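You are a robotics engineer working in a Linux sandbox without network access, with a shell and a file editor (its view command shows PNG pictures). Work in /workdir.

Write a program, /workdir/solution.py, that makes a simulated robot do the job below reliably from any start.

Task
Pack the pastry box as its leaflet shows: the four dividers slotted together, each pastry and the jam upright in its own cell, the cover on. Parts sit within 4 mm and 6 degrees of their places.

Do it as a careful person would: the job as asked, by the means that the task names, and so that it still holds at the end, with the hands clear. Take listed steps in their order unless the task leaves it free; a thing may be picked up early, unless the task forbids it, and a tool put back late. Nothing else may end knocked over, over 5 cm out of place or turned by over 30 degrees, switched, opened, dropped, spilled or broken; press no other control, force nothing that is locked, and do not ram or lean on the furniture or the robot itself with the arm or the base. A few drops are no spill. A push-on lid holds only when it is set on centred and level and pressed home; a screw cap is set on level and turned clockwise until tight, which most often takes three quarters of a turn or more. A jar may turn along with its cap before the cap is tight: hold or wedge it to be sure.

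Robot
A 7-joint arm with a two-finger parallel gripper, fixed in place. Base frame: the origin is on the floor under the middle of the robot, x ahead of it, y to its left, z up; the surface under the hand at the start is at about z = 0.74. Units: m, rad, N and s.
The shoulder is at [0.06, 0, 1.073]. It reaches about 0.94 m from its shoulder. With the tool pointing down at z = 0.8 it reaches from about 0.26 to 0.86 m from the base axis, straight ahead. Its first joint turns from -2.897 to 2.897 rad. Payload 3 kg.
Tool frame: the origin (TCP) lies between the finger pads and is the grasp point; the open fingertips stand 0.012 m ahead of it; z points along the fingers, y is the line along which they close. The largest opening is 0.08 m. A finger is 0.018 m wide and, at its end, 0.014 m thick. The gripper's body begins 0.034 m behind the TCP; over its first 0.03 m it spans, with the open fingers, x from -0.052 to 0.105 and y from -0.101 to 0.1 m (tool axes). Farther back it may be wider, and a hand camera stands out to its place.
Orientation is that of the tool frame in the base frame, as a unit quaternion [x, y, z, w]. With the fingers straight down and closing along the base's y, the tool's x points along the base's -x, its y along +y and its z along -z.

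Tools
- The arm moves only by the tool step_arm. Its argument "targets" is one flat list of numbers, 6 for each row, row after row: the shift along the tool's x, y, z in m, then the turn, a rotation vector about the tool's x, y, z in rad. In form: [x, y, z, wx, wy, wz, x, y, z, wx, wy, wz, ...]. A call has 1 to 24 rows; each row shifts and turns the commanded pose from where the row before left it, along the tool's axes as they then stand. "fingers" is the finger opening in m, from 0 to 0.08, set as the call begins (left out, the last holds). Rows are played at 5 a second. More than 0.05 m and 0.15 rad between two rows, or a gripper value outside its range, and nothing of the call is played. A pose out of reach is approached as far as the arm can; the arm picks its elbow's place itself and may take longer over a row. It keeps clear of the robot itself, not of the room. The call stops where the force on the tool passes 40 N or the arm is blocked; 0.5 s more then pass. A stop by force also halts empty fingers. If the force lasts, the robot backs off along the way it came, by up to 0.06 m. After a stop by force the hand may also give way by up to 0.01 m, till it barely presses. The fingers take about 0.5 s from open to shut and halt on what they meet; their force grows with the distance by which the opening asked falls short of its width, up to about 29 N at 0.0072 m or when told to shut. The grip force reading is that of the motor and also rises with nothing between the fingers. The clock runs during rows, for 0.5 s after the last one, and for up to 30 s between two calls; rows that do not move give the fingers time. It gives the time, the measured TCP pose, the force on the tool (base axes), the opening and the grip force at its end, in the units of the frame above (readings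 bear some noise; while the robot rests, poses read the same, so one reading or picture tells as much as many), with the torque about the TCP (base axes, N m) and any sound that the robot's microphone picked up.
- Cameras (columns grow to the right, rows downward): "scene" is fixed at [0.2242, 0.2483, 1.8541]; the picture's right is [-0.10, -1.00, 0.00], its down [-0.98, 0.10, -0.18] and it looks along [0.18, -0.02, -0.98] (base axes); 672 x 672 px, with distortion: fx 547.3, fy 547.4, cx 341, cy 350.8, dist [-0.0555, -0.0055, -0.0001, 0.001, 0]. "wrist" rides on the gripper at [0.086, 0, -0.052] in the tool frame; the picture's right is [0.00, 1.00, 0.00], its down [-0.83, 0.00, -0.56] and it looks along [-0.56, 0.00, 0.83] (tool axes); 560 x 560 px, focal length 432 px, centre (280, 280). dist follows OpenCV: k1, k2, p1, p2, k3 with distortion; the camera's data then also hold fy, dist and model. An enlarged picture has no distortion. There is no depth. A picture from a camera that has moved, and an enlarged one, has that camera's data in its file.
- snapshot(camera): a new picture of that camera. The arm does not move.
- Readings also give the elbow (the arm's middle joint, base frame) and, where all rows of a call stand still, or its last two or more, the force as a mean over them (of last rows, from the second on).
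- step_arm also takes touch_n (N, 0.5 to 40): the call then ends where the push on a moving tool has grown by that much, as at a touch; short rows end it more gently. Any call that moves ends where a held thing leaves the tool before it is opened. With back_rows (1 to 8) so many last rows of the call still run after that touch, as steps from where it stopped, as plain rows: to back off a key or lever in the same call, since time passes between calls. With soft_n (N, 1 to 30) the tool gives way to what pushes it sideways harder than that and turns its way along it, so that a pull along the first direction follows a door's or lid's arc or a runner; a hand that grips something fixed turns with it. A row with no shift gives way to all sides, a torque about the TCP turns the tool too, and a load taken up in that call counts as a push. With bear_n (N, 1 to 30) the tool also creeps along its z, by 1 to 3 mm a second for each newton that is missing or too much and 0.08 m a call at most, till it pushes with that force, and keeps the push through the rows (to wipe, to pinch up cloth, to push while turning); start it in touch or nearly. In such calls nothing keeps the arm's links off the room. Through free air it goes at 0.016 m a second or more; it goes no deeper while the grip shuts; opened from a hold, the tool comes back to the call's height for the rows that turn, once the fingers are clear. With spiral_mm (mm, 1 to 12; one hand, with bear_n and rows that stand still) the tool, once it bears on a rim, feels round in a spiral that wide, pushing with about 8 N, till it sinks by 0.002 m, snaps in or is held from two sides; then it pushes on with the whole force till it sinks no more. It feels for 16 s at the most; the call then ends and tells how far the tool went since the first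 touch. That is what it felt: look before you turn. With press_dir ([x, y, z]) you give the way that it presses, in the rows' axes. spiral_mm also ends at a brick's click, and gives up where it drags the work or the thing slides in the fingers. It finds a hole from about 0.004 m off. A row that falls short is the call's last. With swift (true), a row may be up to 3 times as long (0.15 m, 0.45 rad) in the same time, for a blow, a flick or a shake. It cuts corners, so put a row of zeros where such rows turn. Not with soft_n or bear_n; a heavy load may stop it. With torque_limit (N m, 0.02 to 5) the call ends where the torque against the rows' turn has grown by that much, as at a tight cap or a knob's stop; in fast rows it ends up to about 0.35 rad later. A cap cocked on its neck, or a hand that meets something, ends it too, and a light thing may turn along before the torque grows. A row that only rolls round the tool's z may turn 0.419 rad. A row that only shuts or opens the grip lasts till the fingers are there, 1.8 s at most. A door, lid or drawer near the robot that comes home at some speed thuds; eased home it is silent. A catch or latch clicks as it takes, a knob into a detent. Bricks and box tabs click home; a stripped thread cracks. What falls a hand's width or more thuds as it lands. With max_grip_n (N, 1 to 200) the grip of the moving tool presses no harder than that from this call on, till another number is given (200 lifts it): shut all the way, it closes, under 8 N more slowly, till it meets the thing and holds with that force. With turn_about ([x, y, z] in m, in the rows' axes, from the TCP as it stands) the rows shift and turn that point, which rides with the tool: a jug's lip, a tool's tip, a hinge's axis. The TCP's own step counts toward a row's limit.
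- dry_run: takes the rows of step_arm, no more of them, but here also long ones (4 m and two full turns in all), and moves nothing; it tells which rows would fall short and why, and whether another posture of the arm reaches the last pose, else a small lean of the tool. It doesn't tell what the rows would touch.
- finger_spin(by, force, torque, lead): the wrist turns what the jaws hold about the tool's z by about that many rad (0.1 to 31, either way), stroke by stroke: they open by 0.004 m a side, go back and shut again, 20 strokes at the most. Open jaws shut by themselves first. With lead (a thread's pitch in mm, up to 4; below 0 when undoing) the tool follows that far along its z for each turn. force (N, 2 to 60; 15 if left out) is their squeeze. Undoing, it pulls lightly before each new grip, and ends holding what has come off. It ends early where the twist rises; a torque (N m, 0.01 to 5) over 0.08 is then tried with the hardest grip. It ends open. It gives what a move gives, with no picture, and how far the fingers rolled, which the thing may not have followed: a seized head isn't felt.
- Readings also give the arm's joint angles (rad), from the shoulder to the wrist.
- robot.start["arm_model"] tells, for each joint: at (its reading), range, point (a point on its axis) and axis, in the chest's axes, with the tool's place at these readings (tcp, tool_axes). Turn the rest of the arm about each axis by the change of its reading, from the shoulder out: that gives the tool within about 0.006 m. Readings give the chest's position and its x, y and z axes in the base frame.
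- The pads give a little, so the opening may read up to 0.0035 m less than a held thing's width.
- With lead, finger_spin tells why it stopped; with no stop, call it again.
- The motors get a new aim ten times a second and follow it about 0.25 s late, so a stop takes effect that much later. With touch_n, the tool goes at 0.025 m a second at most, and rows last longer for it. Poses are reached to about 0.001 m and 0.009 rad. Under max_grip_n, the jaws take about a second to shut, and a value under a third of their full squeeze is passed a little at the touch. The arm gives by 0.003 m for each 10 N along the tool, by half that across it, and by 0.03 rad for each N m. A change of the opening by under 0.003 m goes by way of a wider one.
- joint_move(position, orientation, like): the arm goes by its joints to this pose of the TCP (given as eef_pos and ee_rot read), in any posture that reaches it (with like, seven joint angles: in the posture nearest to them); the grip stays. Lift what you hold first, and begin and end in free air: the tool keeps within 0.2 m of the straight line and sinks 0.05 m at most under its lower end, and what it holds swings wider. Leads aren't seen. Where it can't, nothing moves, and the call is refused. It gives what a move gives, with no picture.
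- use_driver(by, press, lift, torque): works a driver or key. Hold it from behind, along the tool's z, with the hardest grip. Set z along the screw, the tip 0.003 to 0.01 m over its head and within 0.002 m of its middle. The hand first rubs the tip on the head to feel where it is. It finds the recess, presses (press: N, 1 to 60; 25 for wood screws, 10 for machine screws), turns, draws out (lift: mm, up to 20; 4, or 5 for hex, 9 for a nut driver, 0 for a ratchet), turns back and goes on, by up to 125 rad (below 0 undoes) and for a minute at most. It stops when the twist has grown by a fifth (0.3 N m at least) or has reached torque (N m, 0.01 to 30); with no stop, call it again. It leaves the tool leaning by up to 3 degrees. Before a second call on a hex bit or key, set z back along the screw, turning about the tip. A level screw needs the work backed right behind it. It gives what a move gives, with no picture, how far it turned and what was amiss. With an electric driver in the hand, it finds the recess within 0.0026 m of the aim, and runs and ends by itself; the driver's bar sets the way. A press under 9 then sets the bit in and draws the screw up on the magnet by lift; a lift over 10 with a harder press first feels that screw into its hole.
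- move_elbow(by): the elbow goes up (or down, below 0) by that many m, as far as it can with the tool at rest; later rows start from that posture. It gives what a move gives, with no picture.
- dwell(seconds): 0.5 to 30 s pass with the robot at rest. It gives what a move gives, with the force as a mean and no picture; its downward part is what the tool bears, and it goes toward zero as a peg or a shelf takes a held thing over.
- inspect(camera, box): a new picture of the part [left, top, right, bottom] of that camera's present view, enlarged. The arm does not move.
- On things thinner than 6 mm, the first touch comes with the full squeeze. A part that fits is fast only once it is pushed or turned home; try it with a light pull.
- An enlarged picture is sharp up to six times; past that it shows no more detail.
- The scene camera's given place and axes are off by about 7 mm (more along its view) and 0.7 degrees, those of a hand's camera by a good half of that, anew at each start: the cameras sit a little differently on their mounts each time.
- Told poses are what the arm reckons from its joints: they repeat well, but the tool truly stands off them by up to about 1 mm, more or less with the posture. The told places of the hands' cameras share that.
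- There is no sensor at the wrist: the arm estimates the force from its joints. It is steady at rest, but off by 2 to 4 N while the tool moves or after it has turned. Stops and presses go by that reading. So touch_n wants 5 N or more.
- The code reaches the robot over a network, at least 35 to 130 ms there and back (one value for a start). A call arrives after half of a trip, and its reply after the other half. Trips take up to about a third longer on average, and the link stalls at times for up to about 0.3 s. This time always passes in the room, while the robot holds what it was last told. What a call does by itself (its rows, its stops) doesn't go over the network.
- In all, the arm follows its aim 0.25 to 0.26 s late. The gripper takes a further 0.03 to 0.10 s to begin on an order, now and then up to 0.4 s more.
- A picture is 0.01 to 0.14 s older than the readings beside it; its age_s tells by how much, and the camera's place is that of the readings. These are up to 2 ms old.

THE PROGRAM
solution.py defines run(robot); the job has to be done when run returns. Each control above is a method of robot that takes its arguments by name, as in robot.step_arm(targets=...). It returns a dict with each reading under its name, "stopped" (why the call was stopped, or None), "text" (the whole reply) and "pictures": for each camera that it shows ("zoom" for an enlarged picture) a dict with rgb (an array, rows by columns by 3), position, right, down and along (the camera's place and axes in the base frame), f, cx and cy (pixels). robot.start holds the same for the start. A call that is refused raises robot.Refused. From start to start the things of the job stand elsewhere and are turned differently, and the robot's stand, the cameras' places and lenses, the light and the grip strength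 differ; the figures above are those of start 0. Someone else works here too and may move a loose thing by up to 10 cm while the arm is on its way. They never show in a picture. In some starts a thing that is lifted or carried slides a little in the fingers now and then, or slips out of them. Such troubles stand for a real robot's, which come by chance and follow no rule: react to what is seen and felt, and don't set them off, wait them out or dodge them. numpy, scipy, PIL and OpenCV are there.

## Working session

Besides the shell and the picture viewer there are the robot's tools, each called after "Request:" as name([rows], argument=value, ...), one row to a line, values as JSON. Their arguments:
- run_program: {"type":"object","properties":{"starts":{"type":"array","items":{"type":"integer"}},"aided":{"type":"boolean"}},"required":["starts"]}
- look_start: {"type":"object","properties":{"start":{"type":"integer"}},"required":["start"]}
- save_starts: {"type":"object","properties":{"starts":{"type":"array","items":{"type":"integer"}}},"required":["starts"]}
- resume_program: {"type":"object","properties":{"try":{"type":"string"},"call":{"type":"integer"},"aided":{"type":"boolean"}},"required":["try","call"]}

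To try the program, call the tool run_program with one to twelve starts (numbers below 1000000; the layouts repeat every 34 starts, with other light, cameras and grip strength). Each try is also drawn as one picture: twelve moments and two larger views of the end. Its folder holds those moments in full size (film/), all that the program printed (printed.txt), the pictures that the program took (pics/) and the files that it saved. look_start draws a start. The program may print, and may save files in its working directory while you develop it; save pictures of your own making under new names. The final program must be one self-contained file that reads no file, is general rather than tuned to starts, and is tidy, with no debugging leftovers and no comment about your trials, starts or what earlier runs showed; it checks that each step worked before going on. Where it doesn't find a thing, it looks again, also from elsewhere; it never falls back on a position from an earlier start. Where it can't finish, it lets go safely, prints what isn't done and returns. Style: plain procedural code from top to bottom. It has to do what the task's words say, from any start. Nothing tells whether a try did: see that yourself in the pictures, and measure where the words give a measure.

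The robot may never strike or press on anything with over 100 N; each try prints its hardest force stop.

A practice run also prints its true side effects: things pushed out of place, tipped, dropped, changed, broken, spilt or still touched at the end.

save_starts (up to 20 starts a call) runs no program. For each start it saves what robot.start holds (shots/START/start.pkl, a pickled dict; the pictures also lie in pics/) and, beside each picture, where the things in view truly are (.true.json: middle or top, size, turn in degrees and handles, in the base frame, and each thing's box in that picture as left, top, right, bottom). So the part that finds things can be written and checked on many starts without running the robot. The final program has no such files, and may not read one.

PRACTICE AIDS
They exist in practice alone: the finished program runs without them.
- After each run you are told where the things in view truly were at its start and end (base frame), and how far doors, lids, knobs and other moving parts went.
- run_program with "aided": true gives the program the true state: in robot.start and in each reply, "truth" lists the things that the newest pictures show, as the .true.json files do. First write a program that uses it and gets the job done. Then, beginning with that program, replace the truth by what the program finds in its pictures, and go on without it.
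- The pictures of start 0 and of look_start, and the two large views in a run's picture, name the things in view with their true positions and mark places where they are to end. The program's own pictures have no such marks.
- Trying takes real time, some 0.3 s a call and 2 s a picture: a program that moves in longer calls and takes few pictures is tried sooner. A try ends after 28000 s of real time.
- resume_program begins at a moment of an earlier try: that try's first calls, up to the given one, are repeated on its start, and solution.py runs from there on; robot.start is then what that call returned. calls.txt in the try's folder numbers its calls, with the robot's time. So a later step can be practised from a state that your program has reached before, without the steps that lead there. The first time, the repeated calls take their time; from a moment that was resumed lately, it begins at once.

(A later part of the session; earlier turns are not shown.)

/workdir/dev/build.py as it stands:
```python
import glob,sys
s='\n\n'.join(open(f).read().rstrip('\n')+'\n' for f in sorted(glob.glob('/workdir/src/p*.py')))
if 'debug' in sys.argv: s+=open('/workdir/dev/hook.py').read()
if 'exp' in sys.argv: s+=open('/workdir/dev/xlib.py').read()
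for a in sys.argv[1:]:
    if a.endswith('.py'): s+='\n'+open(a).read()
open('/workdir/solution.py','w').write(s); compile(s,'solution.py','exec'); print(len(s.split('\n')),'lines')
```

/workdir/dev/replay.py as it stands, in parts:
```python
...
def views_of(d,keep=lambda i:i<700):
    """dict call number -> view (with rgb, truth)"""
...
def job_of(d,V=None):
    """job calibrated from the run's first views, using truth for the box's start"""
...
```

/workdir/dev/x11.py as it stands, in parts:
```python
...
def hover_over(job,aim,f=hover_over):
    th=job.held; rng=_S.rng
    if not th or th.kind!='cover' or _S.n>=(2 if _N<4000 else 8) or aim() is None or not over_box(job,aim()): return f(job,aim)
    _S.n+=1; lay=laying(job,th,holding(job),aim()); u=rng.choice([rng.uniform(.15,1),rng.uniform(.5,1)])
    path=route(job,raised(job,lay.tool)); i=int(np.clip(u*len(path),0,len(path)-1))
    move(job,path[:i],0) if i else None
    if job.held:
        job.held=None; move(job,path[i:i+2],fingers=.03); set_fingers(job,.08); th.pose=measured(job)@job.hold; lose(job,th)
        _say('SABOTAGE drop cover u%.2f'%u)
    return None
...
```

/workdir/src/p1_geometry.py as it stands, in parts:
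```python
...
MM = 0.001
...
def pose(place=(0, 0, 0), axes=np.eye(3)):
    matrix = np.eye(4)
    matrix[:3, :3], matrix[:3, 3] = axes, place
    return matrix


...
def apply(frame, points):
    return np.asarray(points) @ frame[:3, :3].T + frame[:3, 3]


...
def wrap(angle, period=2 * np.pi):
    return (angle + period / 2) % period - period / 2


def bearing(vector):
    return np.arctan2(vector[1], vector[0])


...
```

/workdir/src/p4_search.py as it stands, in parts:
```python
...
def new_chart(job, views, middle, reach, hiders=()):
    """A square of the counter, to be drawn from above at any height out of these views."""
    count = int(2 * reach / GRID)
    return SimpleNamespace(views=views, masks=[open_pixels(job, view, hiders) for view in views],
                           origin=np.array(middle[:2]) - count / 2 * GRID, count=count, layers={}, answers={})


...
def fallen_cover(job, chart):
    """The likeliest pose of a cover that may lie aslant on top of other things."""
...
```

```bash
cd /workdir && cat src/p4_search.py; grep -n turned_round src/*.py; cat dev/lab.py
```

```text
# ---------------------------------------------------------------- searching pictures for things

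GRID = 2.5 * MM
WAIST = 16 * MM * Z


def open_pixels(job, view, hiders):
    """The part of a picture that neither the fingers nor these things cover."""
    mask = np.ones(view.maps.shape[:2], np.uint8)
    solids = [(view.tool, grown(finger_blocks(view.gap), job.doubt))]
    for frame, blocks in solids + [(thing.pose, MODELS[thing.kind].blocks) for thing in hiders]:
        for points in corners(frame, blocks).reshape(-1, 8, 3):
            if apply(inverse(eye(job, view)), points)[:, 2].min() > 5 * MM:
                cv2.fillConvexPoly(mask, cv2.convexHull(project(job, view, points).astype(np.int32)), 0)
    return cv2.erode(mask, np.ones((7, 7)), borderValue=0)


def skin(job, thing, view):
    """Points on the surface of a pastry, one for every few pixels in which this view shows it."""
    camera = inverse(thing.pose) @ eye(job, view)
    pixels = 4 * np.argwhere((open_pixels(job, view, []) > open_pixels(job, view, [thing]))[::4, ::4])[:, ::-1]
    rays = np.c_[(pixels - view.centre) / view.f, np.ones(len(pixels))] @ camera[:3, :3].T
    depth = np.full(len(rays), np.inf)
    for points, _ in MODELS[thing.kind].lumps:
        faces = ConvexHull(points).equations
        slant = rays @ faces[:, :3].T
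        meets = (0.8 * MM - faces @ camera[:, 3]) / slant
        enter, leave = np.where(slant < 0, meets, -np.inf).max(1), np.where(slant > 0, meets, np.inf).min(1)
        depth = np.minimum(depth, np.where(enter < leave, enter, np.inf))
    return apply(thing.pose, camera[:3, 3] + (rays * depth[:, None])[np.isfinite(depth)])


def fine_lines(view):
    """The pattern of fine lines that a view shows, whatever the light."""
    maps = cv2.GaussianBlur(view.maps, (0, 0), 1.2)
    steep = np.minimum(np.hypot(cv2.Sobel(maps, cv2.CV_32F, 0, 1), cv2.Sobel(maps, cv2.CV_32F, 1, 0)).sum(2), 0.6)
    return cv2.GaussianBlur(steep, (0, 0), 1.5) - cv2.GaussianBlur(steep, (0, 0), 6)


def slide_between(job, first, second):
    """How the held pastry has shifted and turned in the plane of the pads from one view to another."""
    def pattern(lines, slide):
        pixels = project(job, first, apply(first.tool @ slide, local)[None]).astype(np.float32)
        found = cv2.remap(lines, pixels, None, cv2.INTER_LINEAR)[0]
        return unit(found - found.mean())

    points = skin(job, new_thing(job.held.kind, first.tool @ job.hold), first)
    local = apply(inverse(first.tool), points)
    local = local[in_sight(job, first, points, job.held) & in_sight(job, second, apply(second.tool, local), job.held)]
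    if len(local) < 150:
        return np.eye(4)
    before, lines, best = pattern(fine_lines(first), np.eye(4)), fine_lines(second), np.zeros(3)
    for size, ticks in ((1.3, (4, 4, 9)), (0.5, (2, 2, 2)), (0.2, (2, 2, 2))):
        steps = best + size * np.array(list(itertools.product(*(range(-k, k + 1) for k in ticks))))
        slides = [pose((x * MM, 0, (z + 10) * MM), turn(0.05 * a * Y)) @ pose(-10 * MM * Z) for x, z, a in steps]
        alike = np.array([pattern(lines, slide) @ before for slide in slides])
        index = np.argmax(alike - 0.004 * np.linalg.norm(steps, axis=1))
        best = steps[index]
    return slides[index] if alike[index] > pattern(lines, np.eye(4)) @ before + 0.12 else np.eye(4)


def new_chart(job, views, middle, reach, hiders=()):
    """A square of the counter, to be drawn from above at any height out of these views."""
    count = int(2 * reach / GRID)
    return SimpleNamespace(views=views, masks=[open_pixels(job, view, hiders) for view in views],
                           origin=np.array(middle[:2]) - count / 2 * GRID, count=count, layers={}, answers={})


def layer(job, chart, height):
    """Colours and their slopes on a level plane, each spot from the view that sees it most steeply."""
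    if height not in chart.layers:
        steps = np.arange(chart.count) * GRID
        spots = np.dstack([*np.meshgrid(chart.origin[0] + steps, chart.origin[1] + steps),
                           np.full((chart.count,) * 2, job.table + height * MM)]).astype(np.float32)
        drawn, best = np.zeros((chart.count, chart.count, 9), np.float32), np.full(spots.shape[:2], np.inf)
        for view, mask in zip(chart.views, chart.masks):
            camera = eye(job, view)[:3, 3]
            pixels = np.clip(project(job, view, spots), -9, 2000).astype(np.float32)
            smooth = cv2.GaussianBlur(view.maps, (0, 0), 0.3 * GRID * view.f / (camera[2] - job.table))
            colours = cv2.remap(smooth, pixels, None, cv2.INTER_LINEAR)
            colours -= np.float32([view.usual[0], job.neutral[1], 0])
            far = np.hypot(spots[..., 0] - camera[0], spots[..., 1] - camera[1]) + 0.3 * camera[2]
            use = (cv2.remap(mask, pixels, None, cv2.INTER_NEAREST) > 0) & (far < best)
            slopes = [cv2.Sobel(colours, cv2.CV_32F, *way, scale=0.25) for way in ((1, 0), (0, 1))]
            np.copyto(drawn, np.dstack([colours, *slopes]), where=use[..., None])
            best[use] = far[use]
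        chart.layers[height] = np.ascontiguousarray(drawn.transpose(2, 0, 1)), np.isfinite(best)
    return chart.layers[height]


def has_colour(colour, light, redness):
    """From 0 to 1, given brightness and redness over what is usual in the picture."""
    return np.clip((-redness / 0.3 - 0.5, (redness - 0.08) / 0.15, light / 0.3 - 0.3)[colour], 0, 1)


def answer(job, chart, height, style, heading):
    """How well each spot shows an edge of this contrast and heading, or with no heading this colour."""
    key = height, style, heading
    if key not in chart.answers:
        drawn, known = layer(job, chart, height)
        if heading is None:
            worth = has_colour(style, drawn[0], drawn[1])
        else:
            c, s = np.float32(level(heading * np.pi / 12)[:2])
            across, along = c * drawn[3:6] + s * drawn[6:], c * drawn[6:] - s * drawn[3:6]
            weights = CONTRASTS[style]
            strength = (np.tensordot(weights[:3], across, 1) + np.tensordot(weights[3:], np.abs(across), 1)
                        - 1.5 * np.tensordot(np.abs(weights[:3]) + weights[3:], np.abs(along), 1))
            worth = cv2.blur(cv2.dilate(np.clip(strength / 0.2, 0, 1), np.ones((3, 3))), (2, 2))
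        chart.answers[key] = np.pad(np.uint8(100 * np.where(known, worth, 0.25)), 100, constant_values=25)
    return chart.answers[key]


def marks_of(job, kind, rest):
    """What a thing lying so shows from above: rows of (x, y, height, style, heading, weight)."""
    above = SimpleNamespace(tool=pose(Z, turn(np.pi * X)) @ inverse(job.mount), f=1000, centre=np.zeros(2))
    rows = visible_edges(job, new_thing(kind, rest), above)
    rows = rows[np.abs(rows[:, 5]) < 0.6]
    rows = rows[np.linspace(0, len(rows) - 1, min(len(rows), 90)).astype(int)]
    normal = np.cross(rows[:, 3:6], Z)
    normal *= np.where(np.sum(normal * rows[:, 6:9], axis=1, keepdims=True) < 0, -1, 1)
    patches = MODELS[kind].patches
    return np.vstack([np.c_[rows[:, :3], rows[:, 9], bearing(normal.T), np.full(len(rows), 1 / len(rows))],
                      np.c_[apply(rest, patches[:, :3]), patches[:, 3], np.full(len(patches), np.nan), patches[:, 4]]])


def sweep(job, chart, kind, rest, most):
    """The likeliest poses of such a thing on the chart, best first."""
    shape, marks = MODELS[kind], marks_of(job, kind, rest)
    period = shape.period if abs(rest[2, 2]) > 0.99 else 2 * np.pi
    coarse = 6 if shape.size < 0.15 else 12
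    heights = [int(h) for h in np.rint(marks[:, 2] / MM / coarse) * coarse]
    best, facing = np.full((chart.count,) * 2, -np.inf, np.float32), np.zeros((chart.count,) * 2)
    for angle in np.linspace(0, period, max(1, int(period * shape.size / (5 * MM))), endpoint=False):
        cells = np.clip(np.rint(marks[:, :2] @ turn(angle * Z)[:2, :2].T / GRID), -100, 100).astype(int) + 100
        score = np.zeros_like(best)
        for weight in np.unique(marks[:, 5]):
            total = np.zeros(best.shape, np.uint16)
            for i in np.nonzero(marks[:, 5] == weight)[0]:
                heading = None if np.isnan(marks[i, 4]) else round((marks[i, 4] + angle) * 12 / np.pi) % 24
                x, y = cells[i]
                total += answer(job, chart, heights[i], int(marks[i, 3]), heading)[y:y + chart.count, x:x + chart.count]
            score += total * np.float32(weight / 100)
        facing[score > best] = angle
        best = np.maximum(best, score)
    found = []
    ys, xs = np.nonzero(best == ndimage.maximum_filter(best, 9))
    for i in np.argsort(-best[ys, xs]):
        place = np.r_[chart.origin + GRID * np.array([xs[i], ys[i]]), job.table]
        thing = new_thing(kind, pose(place, turn(facing[ys[i], xs[i]] * Z)) @ rest)
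        thing.score = best[ys[i], xs[i]] / np.maximum(marks[:, 5], 0).sum()
        if all(spread(thing.pose, other.pose) > 12 * MM for other in found):
            found.append(thing)
        if len(found) == most:
            break
    return found


def missing(job, kind):
    return COUNTS[kind] - sum(thing.kind == kind for thing in job.things)


def lacking(job, kinds, family):
    return [kind for kind in family if kind in kinds and missing(job, kind)]


def known(job, kind):
    return next((thing for thing in job.things if thing.kind == kind), None)


def ground(job, place):
    """The height of what a thing at this place stands on."""
    for kind, half, height in (("box", (93, 78), 3), ("pan", (115, 128), 1.3), ("rack", (68, 62), 2)):
        holder = known(job, kind)
        if holder and np.all(np.abs(apply(inverse(holder.pose), place)[:2]) < np.array(half) * MM):
            return job.table + height * MM
    return job.table


def settle(job, thing):
    """Sets a part's height by what it stands on."""
    if thing.kind in DIVIDERS + PASTRIES:
        rest = max(MODELS[thing.kind].rests, key=lambda rest: rest[2, :3] @ thing.pose[2, :3])
        thing.pose = shifted(thing.pose, (ground(job, thing.pose[:3, 3]) + rest[2, 3] - thing.pose[2, 3]) * Z)
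    return thing


def judge(job, thing, views, reach, ways=SLIDING):
    """Fits a pastry, and lowers its match as far as its top looks unlike its kind."""
    fit(job, thing, views, reach, ways, apply(thing.pose, WAIST))
    thing.match *= likeness(job, thing, views)
    return thing


def fit_large(job, thing, views):
    """Until the camera is calibrated the views disagree, and the best of them judges the match."""
    fit(job, fit(job, thing, views, 20 * MM), views, 6 * MM)
    if job.doubt > MM and thing.seen:
        twins = [fit(job, new_thing(thing.kind, thing.pose), [view], 10 * MM) for view in views]
        thing.match = max(twin.match * min(1, twin.seen / (0.8 * thing.seen)) for twin in twins)
    return thing


def upright_at(job, views, place, kind):
    """Upright pastries of this kind, facing every way, fitted to what lies at this place."""
    guesses = [settle(job, new_thing(kind, pose(place, turn(angle * Z))))
               for angle in np.arange(0, max(MODELS[kind].period, 0.1), np.pi / 4)]
    return [judge(job, guess, views, 9 * MM) for guess in guesses if likeness(job, guess, views) > 0.45]


def filling(job, thing, views):
    """From a half to 1, how far every baked lump of a pastry shows brown within its outline."""
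    shares = [1]
    for points, contrast in MODELS[thing.kind].lumps:
        inner = apply(thing.pose, 0.7 * points[::5] + 0.3 * points.mean(0))
        brown = [has_colour(IS_BROWN, 0, sample(view, project(job, view, inner)[None])[0, :, 1] - job.neutral[1] - 0.12)
                 for view in views]
        shares.append(np.mean(brown) if contrast == BAKED else 1)
    return 0.5 + 0.5 * min(shares)


def roll_in(job, thing, views, reaches):
    """Turns and shifts a pastry from far off onto the strongest edges near its outline."""
    stiffness = np.repeat([1, MODELS[thing.kind].size ** 2], 3) / (8 * MM) ** 2
    for reach in np.array(reaches) * MM:
        found, middle = probe(job, thing, views, reach), apply(thing.pose, WAIST)
        if found is None:
            break
        offset, strength = peaks(found)
        step = solve(slopes_of(found, middle), offset, strength, np.full(len(offset), reach / 3), stiffness)
        thing.pose = moved(thing.pose, step, middle)
        sunk = ground(job, middle) - apply(thing.pose, crust(thing.kind)[::4])[:, 2].min()
        thing.pose = shifted(thing.pose, max(0, sunk - MM) * Z)
        thing.match = np.mean(np.minimum(strength / 0.12, 1) * np.exp(-8 * (offset / reach) ** 2))
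    thing.match *= likeness(job, thing, views) ** 0.3 * filling(job, thing, views)
    return thing


def lying_at(job, views, place, kind):
    """Pastries of this kind, tipped every way, fitted to what lies at this place; the best first."""
    def best(guesses):
        return sorted(guesses, key=lambda guess: -guess.match)

    middle, guesses = np.r_[place[:2], ground(job, place) + 0.02], []
    for reaches in ((14, 10, 8, 6), (8, 8, 6, 6)):
        guesses += [roll_in(job, new_thing(kind, pose(middle, axes) @ pose(-WAIST)), views, reaches)
                    for axes in Rotation.create_group("I").as_matrix()]
        middle = apply(best(guesses)[0].pose, WAIST)
    guesses = [roll_in(job, guess, views, (6, 6, 4, 4)) for guess in best(guesses)[:16]]
    guesses = [judge(job, guess, views, 0, FREE) for guess in best(guesses)[:8] + upright_at(job, views, place, kind)]
    for guess in guesses:
        guess.match *= filling(job, guess, views)
    return best(guess for guess in guesses
                if -4 * MM < apply(guess.pose, crust(kind))[:, 2].min() - ground(job, place) < 30 * MM)


def has_room(job, guess, play=0):
    """Whether a guess keeps out of the counter and of the known things, and repeats none of them."""
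    mates = [other for other in job.things if guess.kind in DIVIDERS and other.kind in DIVIDERS]
    overlap = -room_of(job, guess.pose, MODELS[guess.kind].blocks, mates)
    if guess.kind in DIVIDERS:
        overlap = max(overlap, job.table - corners(guess.pose, MODELS[guess.kind].blocks)[:, 2].min())
    return (overlap - play < (2.5 if guess.kind in DIVIDERS else 6 if is_upright(guess) else 9) * MM
            and not any(alongside(guess, other) for other in mates))


def admit(job, guesses, least):
    """Adds the best of these guesses to the known things, as far as such things are missing."""
    for guess in sorted(guesses, key=lambda guess: -credit(job, guess)):
        in_view = 0.25 if guess.kind in LARGE else 0.45
        if credit(job, guess) > least and missing(job, guess.kind) and guess.seen > in_view and has_room(job, guess):
            job.things.append(guess)


def credit(job, guess):
    """A guess's match, lowered where it lies far from the other things of the job."""
    holder = (guess.kind in PASTRIES and known(job, "pan")) or known(job, "box")
    return guess.match - (2 * max(0, spread(holder.pose, guess.pose) - 0.46) if holder else 0)


def alongside(a, b):
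    """Whether two dividers would be much the same piece."""
    local = inverse(a.pose) @ b.pose
    return abs(local[0, 0]) > 0.9 and abs(local[0, 3]) < 0.12 and np.hypot(*local[1:3, 3]) < 9 * MM


def pastry_spots(job, chart):
    """Places on the chart where something like a pastry lies and none is known, the likeliest first."""
    spots = [spot for kind in ("brioche", "jam", "chocolate roll") for spot in sweep(job, chart, kind, np.eye(4), 14)]
    taken, found = [thing.pose @ pose(WAIST) for thing in job.things if thing.kind in PASTRIES], []
    for spot in sorted(spots, key=lambda spot: -spot.score):
        if all(spread(spot.pose, place) > 12 * MM for place in taken):
            taken.append(spot.pose)
            found.append(spot)
    return found


def fit_fallen(job, thing, views, reaches):
    """Fits a divider that may be tilted, and lowers its match as far as it is hidden or not brown."""
    for reach in reaches:
        fit(job, thing, views, reach * MM, np.kron(np.eye(2), thing.pose[:3, :3].T)[[0, 1, 2, 4, 5]])
    spine = apply(thing.pose, np.linspace(-0.95, 0.95, 24)[:, None] * MODELS[thing.kind].size * X + 5 * MM * Z)
    redness = np.concatenate([sample(view, project(job, view, spine)[None])[0, in_sight(job, view, spine, thing), 1]
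                              for view in views] + [[0]])
    thing.match *= has_colour(IS_BROWN, 0, redness - job.neutral[1] - 0.12).mean() * min(1, thing.seen / 0.75)
    return thing


def fallen_dividers(job, chart, kind):
    """Dividers of this kind, upright or flat, that may lie on top of other things; the best first."""
    guesses = []
    for rest, (rise, pitch) in itertools.product(MODELS[kind].rests, ((4, 0), (15, 0.15), (22, 0))):
        spots = sweep(job, chart, kind, pose(rise * MM * Z, turn(pitch * Y)) @ rest, 40)
        spots = [spot for spot in spots if has_room(job, spot, 12 * MM)]
        guesses += [fit_fallen(job, spot, chart.views, (12, 4)) for spot in spots[:10]]
    for _ in range(2):
        guesses = sorted(guesses, key=lambda guess: -guess.match)[:12]
        for guess, pitch, slide in itertools.product(guesses[:4], (-0.12, 0, 0.12), (-0.025, 0, 0.025)):
            along = guess.pose[:3, 0]
            start = moved(guess.pose, np.r_[slide * along, pitch * np.cross(Z, along)], guess.pose[:3, 3])
            guesses.append(fit_fallen(job, new_thing(kind, start), chart.views, (12, 4)))
    return sorted((guess for guess in guesses if has_room(job, guess)), key=lambda guess: -guess.match)


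def fallen_cover(job, chart):
    """The likeliest pose of a cover that may lie aslant on top of other things."""
    guesses = [guess for rise in (0, 18, 36) for guess in sweep(job, chart, "cover", pose(rise * MM * Z), 2)]
    for guess, reach in itertools.product(guesses, (24, 12, 5)):
        fit(job, guess, chart.views, reach * MM, FREE, apply(guess.pose, 49 * MM * Z))
    cover = max(guesses, key=lambda guess: guess.match * min(1, guess.seen / 0.4))
    read_heading(job, cover, chart.views)
    return cover


def find_upright(job, chart, kinds):
    """Finds the missing dividers and pastries of these kinds that stand upright."""
    admit(job, [fit(job, settle(job, guess), chart.views, 9 * MM) for kind in lacking(job, kinds, DIVIDERS)
                for guess in sweep(job, chart, kind, MODELS[kind].rests[0], 12)], 0.78)
    if kinds := lacking(job, kinds, PASTRIES):
        admit(job, [guess for spot in pastry_spots(job, chart) if spot.score > 0.6
                    for kind in kinds for guess in upright_at(job, chart.views, spot.pose[:3, 3], kind)], 0.7)


def discover(job, views, middle, reach, kinds):
    """Searches the views for the missing things of these kinds, from the large to the small."""
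    chart = new_chart(job, views, middle, reach)
    for kind in lacking(job, kinds, LARGE):
        guesses = sweep(job, chart, kind, MODELS[kind].rests[0], 4)
        admit(job, [fit_large(job, guess, views) for guess in guesses if guess.score > 0.5], 0.6)
        if kind == "cover" and known(job, kind):
            read_heading(job, known(job, kind), views)
    chart = new_chart(job, views, middle, reach, [t for t in job.things if t.kind in ("leaflet", "cover")])
    find_upright(job, chart, kinds)
    return chart
src/p1_geometry.py:49:def turned_round(frame):
src/p3_vision.py:239:        thing.pose = turned_round(thing.pose)
src/p8_scene.py:156:            box.pose = turned_round(box.pose)
import glob, pickle, sys, time, os
for _f in sorted(glob.glob('/workdir/src/p*.py')): exec(compile(open(_f).read(),_f,'exec'))
np.set_printoptions(precision=4,suppress=True,linewidth=200)
NAMES={'pastry box':'box','box cover':'cover','pastry pan':'pan','leaflet':'leaflet','long divider':'long divider','short divider':'short divider','mini chocolate roll':'chocolate roll','mini cinnamon swirl':'swirl','mini croissant':'croissant','mini brioche':'brioche','mini jam pot':'jam'}
def true_things(truth):
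    out=[]
    for t in truth:
        k=NAMES.get(t['name'])
        if not k: continue
        c=np.array(t['centre']); R=turn(np.radians(t['yaw'])*Z)
        if k in DIVIDERS:
            P=pose(c,R@turn(np.pi/2*X) if 45<t['tilt']<135 else R)
        elif k=='leaflet': P=pose([c[0],c[1],.74]-R[:,1]*.0965,R)@MODELS[k].rests[0]
        else: P=pose([c[0],c[1],t['foot_top_z'][0]],R)
        out.append(new_thing(k,P))
    S=sorted([t for t in out if t.kind=='short divider'],key=lambda t:np.hypot(t.pose[0,3]-.06,t.pose[1,3]))
    if len(S)==2 and abs(spread(S[0].pose,S[1].pose)-.03)<.003 and S[0].pose[2,3]<.7525:
        y=unit(S[1].pose[:3,3]-S[0].pose[:3,3]); a=bearing(S[0].pose[:3,0]); y2=level(a+np.pi/2)
        if y2@y<0: y2=-y2
        c=(S[0].pose[:3,3]+S[1].pose[:3,3])/2-.03*y2; c[2]=.74
        out.append(new_thing('rack',pose(c,np.c_[np.cross(y2,Z),y2,Z])))
    return out
def load(path):
    L=pickle.load(open(path,'rb')); V=[]; T=[]
    for l in L:
        for t in l['truth'] or []:
            if not any(t['name']==u['name'] and np.linalg.norm(np.array(t['centre'])-u['centre'])<.003 for u in T): T.append(t)
        if l['tag']=='scene' or l['pic']['position'][2]>1.35: continue
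        v=new_view(l['pic'],l['pose'][0],l['gap']); v.tag=l['tag']; v.rgb=l['pic']['rgb']; V.append(v)
    job=SimpleNamespace(mount=MOUNT.copy(),things=[],doubt=.004,table=.74,mistakes=[],neutral=np.median([v.usual[1] for v in V if v.tag=='survey'] or [.17]))
    return job,V,true_things(T)
def calibrated(path):
    job,V,T=load(path); box=[t for t in T if t.kind=='box'][0]; b=new_thing('box',box.pose.copy())
    job.q=calibrate(job,b,[v for v in V if v.tag in('cal','survey')]); job.doubt=.001; job.table=b.pose[2,3]; job.box=b
    return job,V,T
def draw(job,view,things,scale=1,crop=None,size=None,base=None):
    im=(view.rgb if base is None else base)[:,:,::-1].copy(); o=np.zeros(2)
    if crop is not None:
        c=project(job,view,crop[0][None])[0]; r=crop[1]*view.f/np.linalg.norm(crop[0]-eye(job,view)[:3,3]); scale=size/(2*r); o=c-r
        im=cv2.warpAffine(im,np.array([[scale,0,-o[0]*scale],[0,scale,-o[1]*scale]]),(size,size),flags=cv2.INTER_CUBIC)
    elif scale!=1: im=cv2.warpAffine(im,np.array([[scale,0,0],[0,scale,0.]]),(int(560*scale),)*2,flags=cv2.INTER_LINEAR)
    for t in things:
        rows=visible_edges(job,t,view); ok=in_sight(job,view,rows[:,:3],t)
        for p in (project(job,view,rows[ok,:3])-o)*scale: cv2.circle(im,tuple(np.int32(p*8)),8,(255,255,0),-1,cv2.LINE_AA,3)
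    return im
def sheet(path,ims,cols):
    ims=list(ims)
    while len(ims)%cols: ims.append(np.zeros_like(ims[0]))
    cv2.imwrite(path,np.vstack([np.hstack(ims[i:i+cols]) for i in range(0,len(ims),cols)]))
def label(im,s):
    cv2.putText(im,s,(3,13),0,0.45,(255,255,255),1,cv2.LINE_AA); return im
def err(t,u):
    per=MODELS[t.kind].period
    return np.round(np.r_[(t.pose[:3,3]-u.pose[:3,3])*1000,np.degrees(wrap(bearing(t.pose[:3,0])-bearing(u.pose[:3,0]),per)) if per else 0],1)
exec(open('/workdir/dev/replay.py').read())
```

```bash
cd /workdir && sed -n 220,245p src/p3_vision.py; grep -n "SABOTAGE\|search_at\|find_missing" runs/032_start3001/debug.txt | head -12; grep -n "SABOTAGE" runs/032_start4001/debug.txt | head -6
cat > dev/t78.py <<'E'
exec(open('/workdir/dev/lab.py').read())
for st,call in ((3000,571),(3001,489),(3003,646),(3004,467),(3005,467),(4000,143),(4001,62),(4002,60)):
    d='032_start%d'%st
    V=views_of(d,lambda i:i<32 or call-12<i<=call); job,V,T=job_of(d,V)
    job.things=[job.box]
    ks=[k for k in sorted(V) if k>call-12 and k>=32][-2:]
    views=[V[k] for k in ks]
    u=[u for v in views for u in v.truth if u['name']=='box cover'][0]
    g=fallen_cover(job,new_chart(job,views,u['centre'],.3))
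    print(st,ks,'m%.2f s%.2f'%(g.match,g.seen),np.round((apply(g.pose,39*MM*Z)-u['centre'])/MM,1),'tilt %.1f'%np.degrees(np.arccos(min(1,g.pose[2,2]))),u['tilt'],'%.0f'%wrap(np.degrees(bearing(g.pose[:3,0]))-u['yaw'],360),flush=True)
    del V
E
timeout 500 python dev/t78.py
```

```text
        if shown:
            view, (light, red, yellow) = max(shown, key=lambda it: facing(it[0]) - 3 * max(0, np.median(it[1][0]) - GLARE))
            depth = max(np.percentile(ndimage.grey_closing(light, (5, 5)) - light, 90), 0.002)
            red, yellow = np.median(red) - job.neutral[1], np.median(yellow) - job.neutral[2]
            miss = [np.log(depth / np.clip(depth, *lines)), (red - np.clip(red, *redness)) / 0.2,
                    (yellow - np.clip(yellow, *yellowness)) / 0.4]
            misses.append(np.linalg.norm(miss) * min(1, (facing(view) / 0.85) ** 2))
    return np.exp(-sum(misses)) if misses else 0.85


def read_heading(job, thing, views):
    """Turns the box or the cover half round if its print shows that it faces the other way."""
    spots, lighter = np.array(PRINTS[thing.kind]) * MM, 0
    for view in views:
        pair = apply(thing.pose, np.array([spots, spots * (-1, -1, 1)]))
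        light = sample(view, project(job, view, pair))[..., 0]
        lighter += np.sum((light[0] - light[1])[in_sight(job, view, pair[0], thing)
                                                & in_sight(job, view, pair[1], thing)])
    if lighter < 0:
        thing.pose = turned_round(thing.pose)


def read_slots(job, thing, views):
    """Turns a flat divider half round if its slots show along its other edge."""
    slot, side = SLOTS[thing.kind]
    spots = np.array([[(s * slot + aside, 0, side * z) for s in (-1, 1) for z in (3, 5, 7)]
19: 36   74 find_missing long divider lost []
25: 42  116 = find_missing [] (30s)
63:103  222 find_missing short divider lost ['short divider']
65:123  268 = find_missing [] (75s)
107:192  404   SABOTAGE off croissant -0.0 2.5 -6.0
144:251  533   SABOTAGE off chocolate roll -4.5 0.0 0.0
210:351  704   SABOTAGE off chocolate roll 0.0 -4.5 -0.0
262:436  855   SABOTAGE off croissant 0.0 -2.5 6.0
298:483  940   SABOTAGE drop cover u0.86
299:483  940 find_missing cover lost ['cover']
309:489  952   SABOTAGE result cover@[388 385 764] m0.82 s1.00 err[15 -0 0] -0deg tilt11 tilt 11.0
310:489  952 = find_missing [] (28s)
29: 54  129   SABOTAGE drop cover u0.78
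31: 62  144   SABOTAGE result cover@[335 409 758] m0.86 s0.97 err[14 -8 0] -0deg tilt11 tilt 11.2
39: 74  174   SABOTAGE result cover@[336 409 758] m0.89 s1.00 err[14 -9 0] -0deg tilt11 tilt 11.6
47: 86  204   SABOTAGE result cover@[336 408 758] m0.88 s1.00 err[14 -9 0] -0deg tilt11 tilt 11.6
55: 98  234   SABOTAGE result cover@[335 408 758] m0.85 s1.00 err[14 -9 0] -0deg tilt11 tilt 11.8
63:110  264   SABOTAGE result cover@[336 409 758] m0.88 s1.00 err[14 -8 0] -0deg tilt11 tilt 11.7
3000 [568, 571] m0.84 s1.00 [-0.1  0.  -1.7] tilt 11.0 11 -0
3001 [486, 489] m0.82 s1.00 [-0.4  1.  -0.3] tilt 10.9 11 -0
3003 [643, 646] m0.80 s0.98 [ 0.4 -0.4 -1.4] tilt 8.3 8 0
3004 [464, 467] m0.81 s1.00 [-0.5  0.4 -0.2] tilt 11.3 11 1
3005 [464, 467] m0.80 s1.00 [-1.6  0.  -0.3] tilt 9.9 10 0
4000 [140, 143] m0.82 s1.00 [ 0.6 -0.7 -0.7] tilt 11.3 11 -0
4001 [57, 62] m0.86 s0.97 [ 1.  -0.4  0.1] tilt 11.2 11 -0
4002 [57, 60] m0.77 s1.00 [ 0.  -0.2 -0.9] tilt 8.9 9 0
```

```bash
cd /workdir && cp -r src src_ctx14 && cp dev/x11.py dev/x12.py && sed -i 's/(2 if _N<4000 else 8)/(1 if _N<4000 else 5)/' dev/x12.py && echo "_D.cap=850 if _N<4000 else 330" >> dev/x12.py && python dev/build.py debug dev/x12.py
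```

```text
2390 lines
```

Request:
run_program(starts=[3001,3004,3007,3009,4001,4002], aided=true)

```text
start 3001: the program ran to its end; ended at 996 s after 513 calls; force stops 0; side effects: none; picture: runs/033_start3001/film.png
truly, at the start (base frame, m): pastry box middle [0.428, 0.357, 0.752], turned -42.0 degrees; long divider middle [0.293, 0.576, 0.752], turned -45.0 degrees; short divider middle [0.336, 0.619, 0.752], turned -45.0 degrees; long divider middle [0.315, 0.598, 0.752], turned -45.0 degrees; short divider middle [0.357, 0.64, 0.752], turned -45.0 degrees; mini chocolate roll middle [0.56, -0.046, 0.755], turned -146.0 degrees; mini cinnamon swirl middle [0.347, 0.228, 0.755], turned 177.0 degrees; mini croissant middle [0.702, 0.011, 0.756], turned -143.0 degrees; mini brioche middle [0.626, 0.352, 0.759], turned 21.0 degrees; mini jam pot middle [0.623, 0.252, 0.762], turned 91.0 degrees; mini brioche middle [0.395, 0.171, 0.759], turned -77.0 degrees; mini croissant middle [0.76, 0.271, 0.756], turned 6.0 degrees; mini cinnamon swirl middle [0.617, 0.14, 0.756], turned 5.0 degrees; mini chocolate roll middle [0.541, 0.101, 0.757], turned -159.0 degrees; box cover middle [0.21, 0.47, 0.779], turned 31.0 degrees; pastry pan middle [0.617, 0.14, 0.753], turned -45.0 degrees
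truly, at the end (base frame, m): pastry box middle [0.429, 0.357, 0.752], turned -42.0 degrees; box cover middle [0.428, 0.358, 0.782], turned -42.0 degrees; leaflet middle [0.593, 0.593, 0.873], turned -48.0 degrees; pastry pan middle [0.617, 0.14, 0.753], turned -45.0 degrees
The box is packed.

start 3004: the program ran to its end; ended at 1077 s after 556 calls; force stops 0; side effects: none; picture: runs/033_start3004/film.png
truly, at the start (base frame, m): pastry box middle [0.467, 0.375, 0.752], turned -45.0 degrees; long divider middle [0.305, 0.584, 0.75], turned -45.0 degrees; short divider middle [0.371, 0.654, 0.752], turned -45.0 degrees; long divider middle [0.35, 0.633, 0.752], turned -45.0 degrees; short divider middle [0.392, 0.675, 0.752], turned -45.0 degrees; mini chocolate roll middle [0.425, 0.209, 0.755], turned 156.0 degrees; mini cinnamon swirl middle [0.327, 0.3, 0.755], turned 146.0 degrees; mini croissant middle [0.629, 0.4, 0.756], turned 138.0 degrees; mini brioche middle [0.613, 0.078, 0.761], turned 113.0 degrees; mini jam pot middle [0.722, 0.125, 0.762], turned 151.0 degrees; mini brioche middle [0.56, 0.023, 0.759], turned -179.0 degrees; mini croissant middle [0.82, 0.287, 0.756], turned 51.0 degrees; mini cinnamon swirl middle [0.613, 0.258, 0.756], turned 4.0 degrees; mini chocolate roll middle [0.757, 0.178, 0.757], turned -37.0 degrees; box cover middle [0.226, 0.485, 0.779], turned -130.0 degrees
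truly, at the end (base frame, m): pastry box middle [0.467, 0.375, 0.752], turned -45.0 degrees; box cover middle [0.467, 0.375, 0.782], turned -45.0 degrees; pastry pan middle [0.652, 0.175, 0.753], turned -45.0 degrees; leaflet middle [0.689, 0.623, 0.873], turned -47.0 degrees
The box is packed.

start 3007: the program ran to its end; ended at 1273 s after 645 calls; force stops 0; side effects: none; picture: runs/033_start3007/film.png
truly, at the start (base frame, m): pastry box middle [0.446, 0.399, 0.752], turned -45.0 degrees; long divider middle [0.329, 0.612, 0.752], turned -45.0 degrees; short divider middle [0.371, 0.654, 0.752], turned -45.0 degrees; long divider middle [0.35, 0.633, 0.752], turned -45.0 degrees; short divider middle [0.392, 0.675, 0.752], turned -45.0 degrees; mini chocolate roll middle [0.45, 0.196, 0.755], turned -138.0 degrees; mini cinnamon swirl middle [0.361, 0.245, 0.755], turned 129.0 degrees; mini croissant middle [0.672, 0.098, 0.757], turned 31.0 degrees; mini brioche middle [0.626, -0.006, 0.759], turned -98.0 degrees; mini jam pot middle [0.554, 0.158, 0.762], turned 19.0 degrees; mini brioche middle [0.774, 0.095, 0.759], turned -112.0 degrees; mini croissant middle [0.829, 0.153, 0.756], turned -154.0 degrees; mini cinnamon swirl middle [0.839, 0.318, 0.755], turned 91.0 degrees; mini chocolate roll middle [0.701, 0.342, 0.755], turned -35.0 degrees; box cover middle [0.209, 0.525, 0.779], turned 129.0 degrees; feed shelf middle [0.065, 0.673, 0.75], turned 45.0 degrees
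truly, at the end (base frame, m): pastry box middle [0.446, 0.399, 0.752], turned -44.0 degrees; box cover middle [0.446, 0.399, 0.782], turned -45.0 degrees; leaflet middle [0.69, 0.61, 0.873], turned -53.0 degrees; pastry pan middle [0.652, 0.175, 0.753], turned -45.0 degrees
The box is packed.

start 3009: the program ran to its end; ended at 972 s after 513 calls; force stops 0; side effects: none; picture: runs/033_start3009/film.png
truly, at the start (base frame, m): pastry box middle [0.57, 0.477, 0.752], turned -20.0 degrees; long divider middle [0.4, 0.682, 0.752], turned -45.0 degrees; short divider middle [0.442, 0.725, 0.752], turned -45.0 degrees; long divider middle [0.421, 0.704, 0.752], turned -45.0 degrees; short divider middle [0.463, 0.746, 0.752], turned -45.0 degrees; mini chocolate roll middle [0.618, 0.243, 0.757], turned -38.0 degrees; mini cinnamon swirl middle [0.433, 0.372, 0.755], turned 36.0 degrees; mini croissant middle [0.725, 0.351, 0.757], turned -41.0 degrees; mini brioche middle [0.713, 0.249, 0.761], turned -35.0 degrees; mini jam pot middle [0.698, 0.045, 0.761], turned 113.0 degrees; mini brioche middle [0.615, 0.118, 0.759], turned 114.0 degrees; mini croissant middle [0.869, 0.337, 0.756], turned 40.0 degrees; mini cinnamon swirl middle [0.818, 0.138, 0.755], turned -157.0 degrees; mini chocolate roll middle [0.513, 0.232, 0.755], turned 31.0 degrees; box cover middle [0.274, 0.591, 0.779], turned 115.0 degrees
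truly, at the end (base frame, m): pastry box middle [0.571, 0.477, 0.752], turned -20.0 degrees; box cover middle [0.571, 0.477, 0.782], turned -20.0 degrees; leaflet middle [0.833, 0.586, 0.873], turned -44.0 degrees; pastry pan middle [0.723, 0.246, 0.753], turned -45.0 degrees
The box is packed.

start 4001: the program ran to its end; ended at 617 s after 307 calls; force stops 0; side effects: none; picture: runs/033_start4001/film.png
truly, at the start (base frame, m): pastry box middle [0.396, 0.359, 0.752], turned -146.0 degrees; long divider middle [0.271, 0.623, 0.742], turned -40.0 degrees; short divider middle [0.371, 0.654, 0.752], turned -45.0 degrees; long divider middle [0.315, 0.667, 0.752], turned -48.0 degrees; short divider middle [0.392, 0.675, 0.752], turned -45.0 degrees; mini chocolate roll middle [0.617, -0.021, 0.755], turned -22.0 degrees; mini cinnamon swirl middle [0.601, 0.226, 0.756], turned -54.0 degrees; mini croissant middle [0.449, 0.146, 0.756], turned 93.0 degrees; mini brioche middle [0.673, 0.421, 0.759], turned -2.0 degrees; mini jam pot middle [0.709, 0.121, 0.762], turned 156.0 degrees; mini brioche middle [0.742, 0.302, 0.759], turned -60.0 degrees; mini croissant middle [0.537, 0.166, 0.757], turned -51.0 degrees; mini cinnamon swirl middle [0.539, 0.449, 0.755], turned -139.0 degrees; mini chocolate roll middle [0.88, 0.258, 0.755], turned 174.0 degrees; box cover middle [0.171, 0.502, 0.779], turned -45.0 degrees; pastry pan middle [0.652, 0.175, 0.753], turned -45.0 degrees
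truly, at the end (base frame, m): pastry box middle [0.398, 0.358, 0.752], turned -146.0 degrees; long divider middle [0.271, 0.623, 0.742], turned -40.0 degrees; short divider middle [0.371, 0.654, 0.752], turned -45.0 degrees; long divider middle [0.315, 0.667, 0.752], turned -48.0 degrees; short divider middle [0.392, 0.675, 0.752], turned -45.0 degrees; mini chocolate roll middle [0.617, -0.021, 0.755], turned -22.0 degrees; mini cinnamon swirl middle [0.601, 0.226, 0.756], turned -54.0 degrees; mini croissant middle [0.449, 0.146, 0.756], turned 93.0 degrees; mini brioche middle [0.673, 0.421, 0.759], turned -2.0 degrees; mini jam pot middle [0.709, 0.121, 0.762], turned 156.0 degrees; mini brioche middle [0.742, 0.302, 0.759], turned -60.0 degrees; mini croissant middle [0.537, 0.166, 0.757], turned -51.0 degrees; mini cinnamon swirl middle [0.539, 0.449, 0.755], turned -139.0 degrees; box cover middle [0.398, 0.358, 0.782], turned -146.0 degrees; pastry pan middle [0.652, 0.175, 0.753], turned -45.0 degrees; leaflet middle [0.702, 0.595, 0.873], turned -45.0 degrees
The box is packed.

start 4002: the program ran to its end; ended at 660 s after 331 calls; force stops 0; side effects: none; picture: runs/033_start4002/film.png
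truly, at the start (base frame, m): pastry box middle [0.519, 0.32, 0.752], turned -130.0 degrees; long divider middle [0.368, 0.573, 0.752], turned -45.0 degrees; short divider middle [0.407, 0.619, 0.752], turned -45.0 degrees; long divider middle [0.385, 0.598, 0.752], turned -45.0 degrees; short divider middle [0.428, 0.64, 0.752], turned -45.0 degrees; mini chocolate roll middle [0.704, 0.154, 0.757], turned -137.0 degrees; mini cinnamon swirl middle [0.786, 0.17, 0.756], turned -84.0 degrees; mini croissant middle [0.691, 0.267, 0.757], turned -123.0 degrees; mini brioche middle [0.45, 0.144, 0.759], turned -59.0 degrees; mini jam pot middle [0.718, 0.072, 0.762], turned -98.0 degrees; mini brioche middle [0.912, 0.249, 0.759], turned 46.0 degrees; mini croissant middle [0.827, 0.058, 0.756], turned 64.0 degrees; mini cinnamon swirl middle [0.771, 0.004, 0.755], turned 149.0 degrees; mini chocolate roll middle [0.611, -0.025, 0.755], turned 157.0 degrees; box cover middle [0.285, 0.445, 0.779], turned -73.0 degrees; pastry pan middle [0.687, 0.14, 0.753], turned -45.0 degrees
truly, at the end (base frame, m): pastry box middle [0.518, 0.319, 0.752], turned -129.0 degrees; long divider middle [0.37, 0.572, 0.755], turned -47.0 degrees; short divider middle [0.407, 0.619, 0.752], turned -45.0 degrees; long divider middle [0.385, 0.598, 0.752], turned -45.0 degrees; short divider middle [0.428, 0.64, 0.752], turned -45.0 degrees; mini chocolate roll middle [0.704, 0.154, 0.757], turned -137.0 degrees; mini cinnamon swirl middle [0.786, 0.17, 0.756], turned -84.0 degrees; mini croissant middle [0.691, 0.267, 0.757], turned -123.0 degrees; mini brioche middle [0.45, 0.144, 0.759], turned -59.0 degrees; mini jam pot middle [0.718, 0.072, 0.762], turned -98.0 degrees; mini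 brioche middle [0.912, 0.249, 0.759], turned 46.0 degrees; mini croissant middle [0.827, 0.058, 0.756], turned 64.0 degrees; mini cinnamon swirl middle [0.771, 0.004, 0.755], turned 149.0 degrees; mini chocolate roll middle [0.611, -0.025, 0.755], turned 157.0 degrees; box cover middle [0.286, 0.444, 0.779], turned -73.0 degrees; feed shelf middle [0.1, 0.638, 0.75], turned 45.0 degrees
nd; return _f(job,gap)
                                   ~~^^^^^^^^^
  File "solution.py", line 1972, in let_go
    move(job, [shifted(job.tool, HOVER * Z)])
    ~~~~^^^^^^^^^^^^^^^^^^^^^^^^^^^^^^^^^^^^^
  File "solution.py", line 1413, in move
    job.reading = job.robot.step_arm(targets=np.ravel(rows[first:first + 24]).tolist(), **options)
                  ~~~~~~~~~~~~~~~~~~^^^^^^^^^^^^^^^^^^^^^^^^^^^^^^^^^^^^^^^^^^^^^^^^^^^^^^^^^^^^^^
  File "solution.py", line 2242, in call
    if _D.n>_D.cap: raise KeyError('call cap')
                    ^^^^^^^^^^^^^^^^^^^^^^^^^^
KeyError: 'call cap'
```

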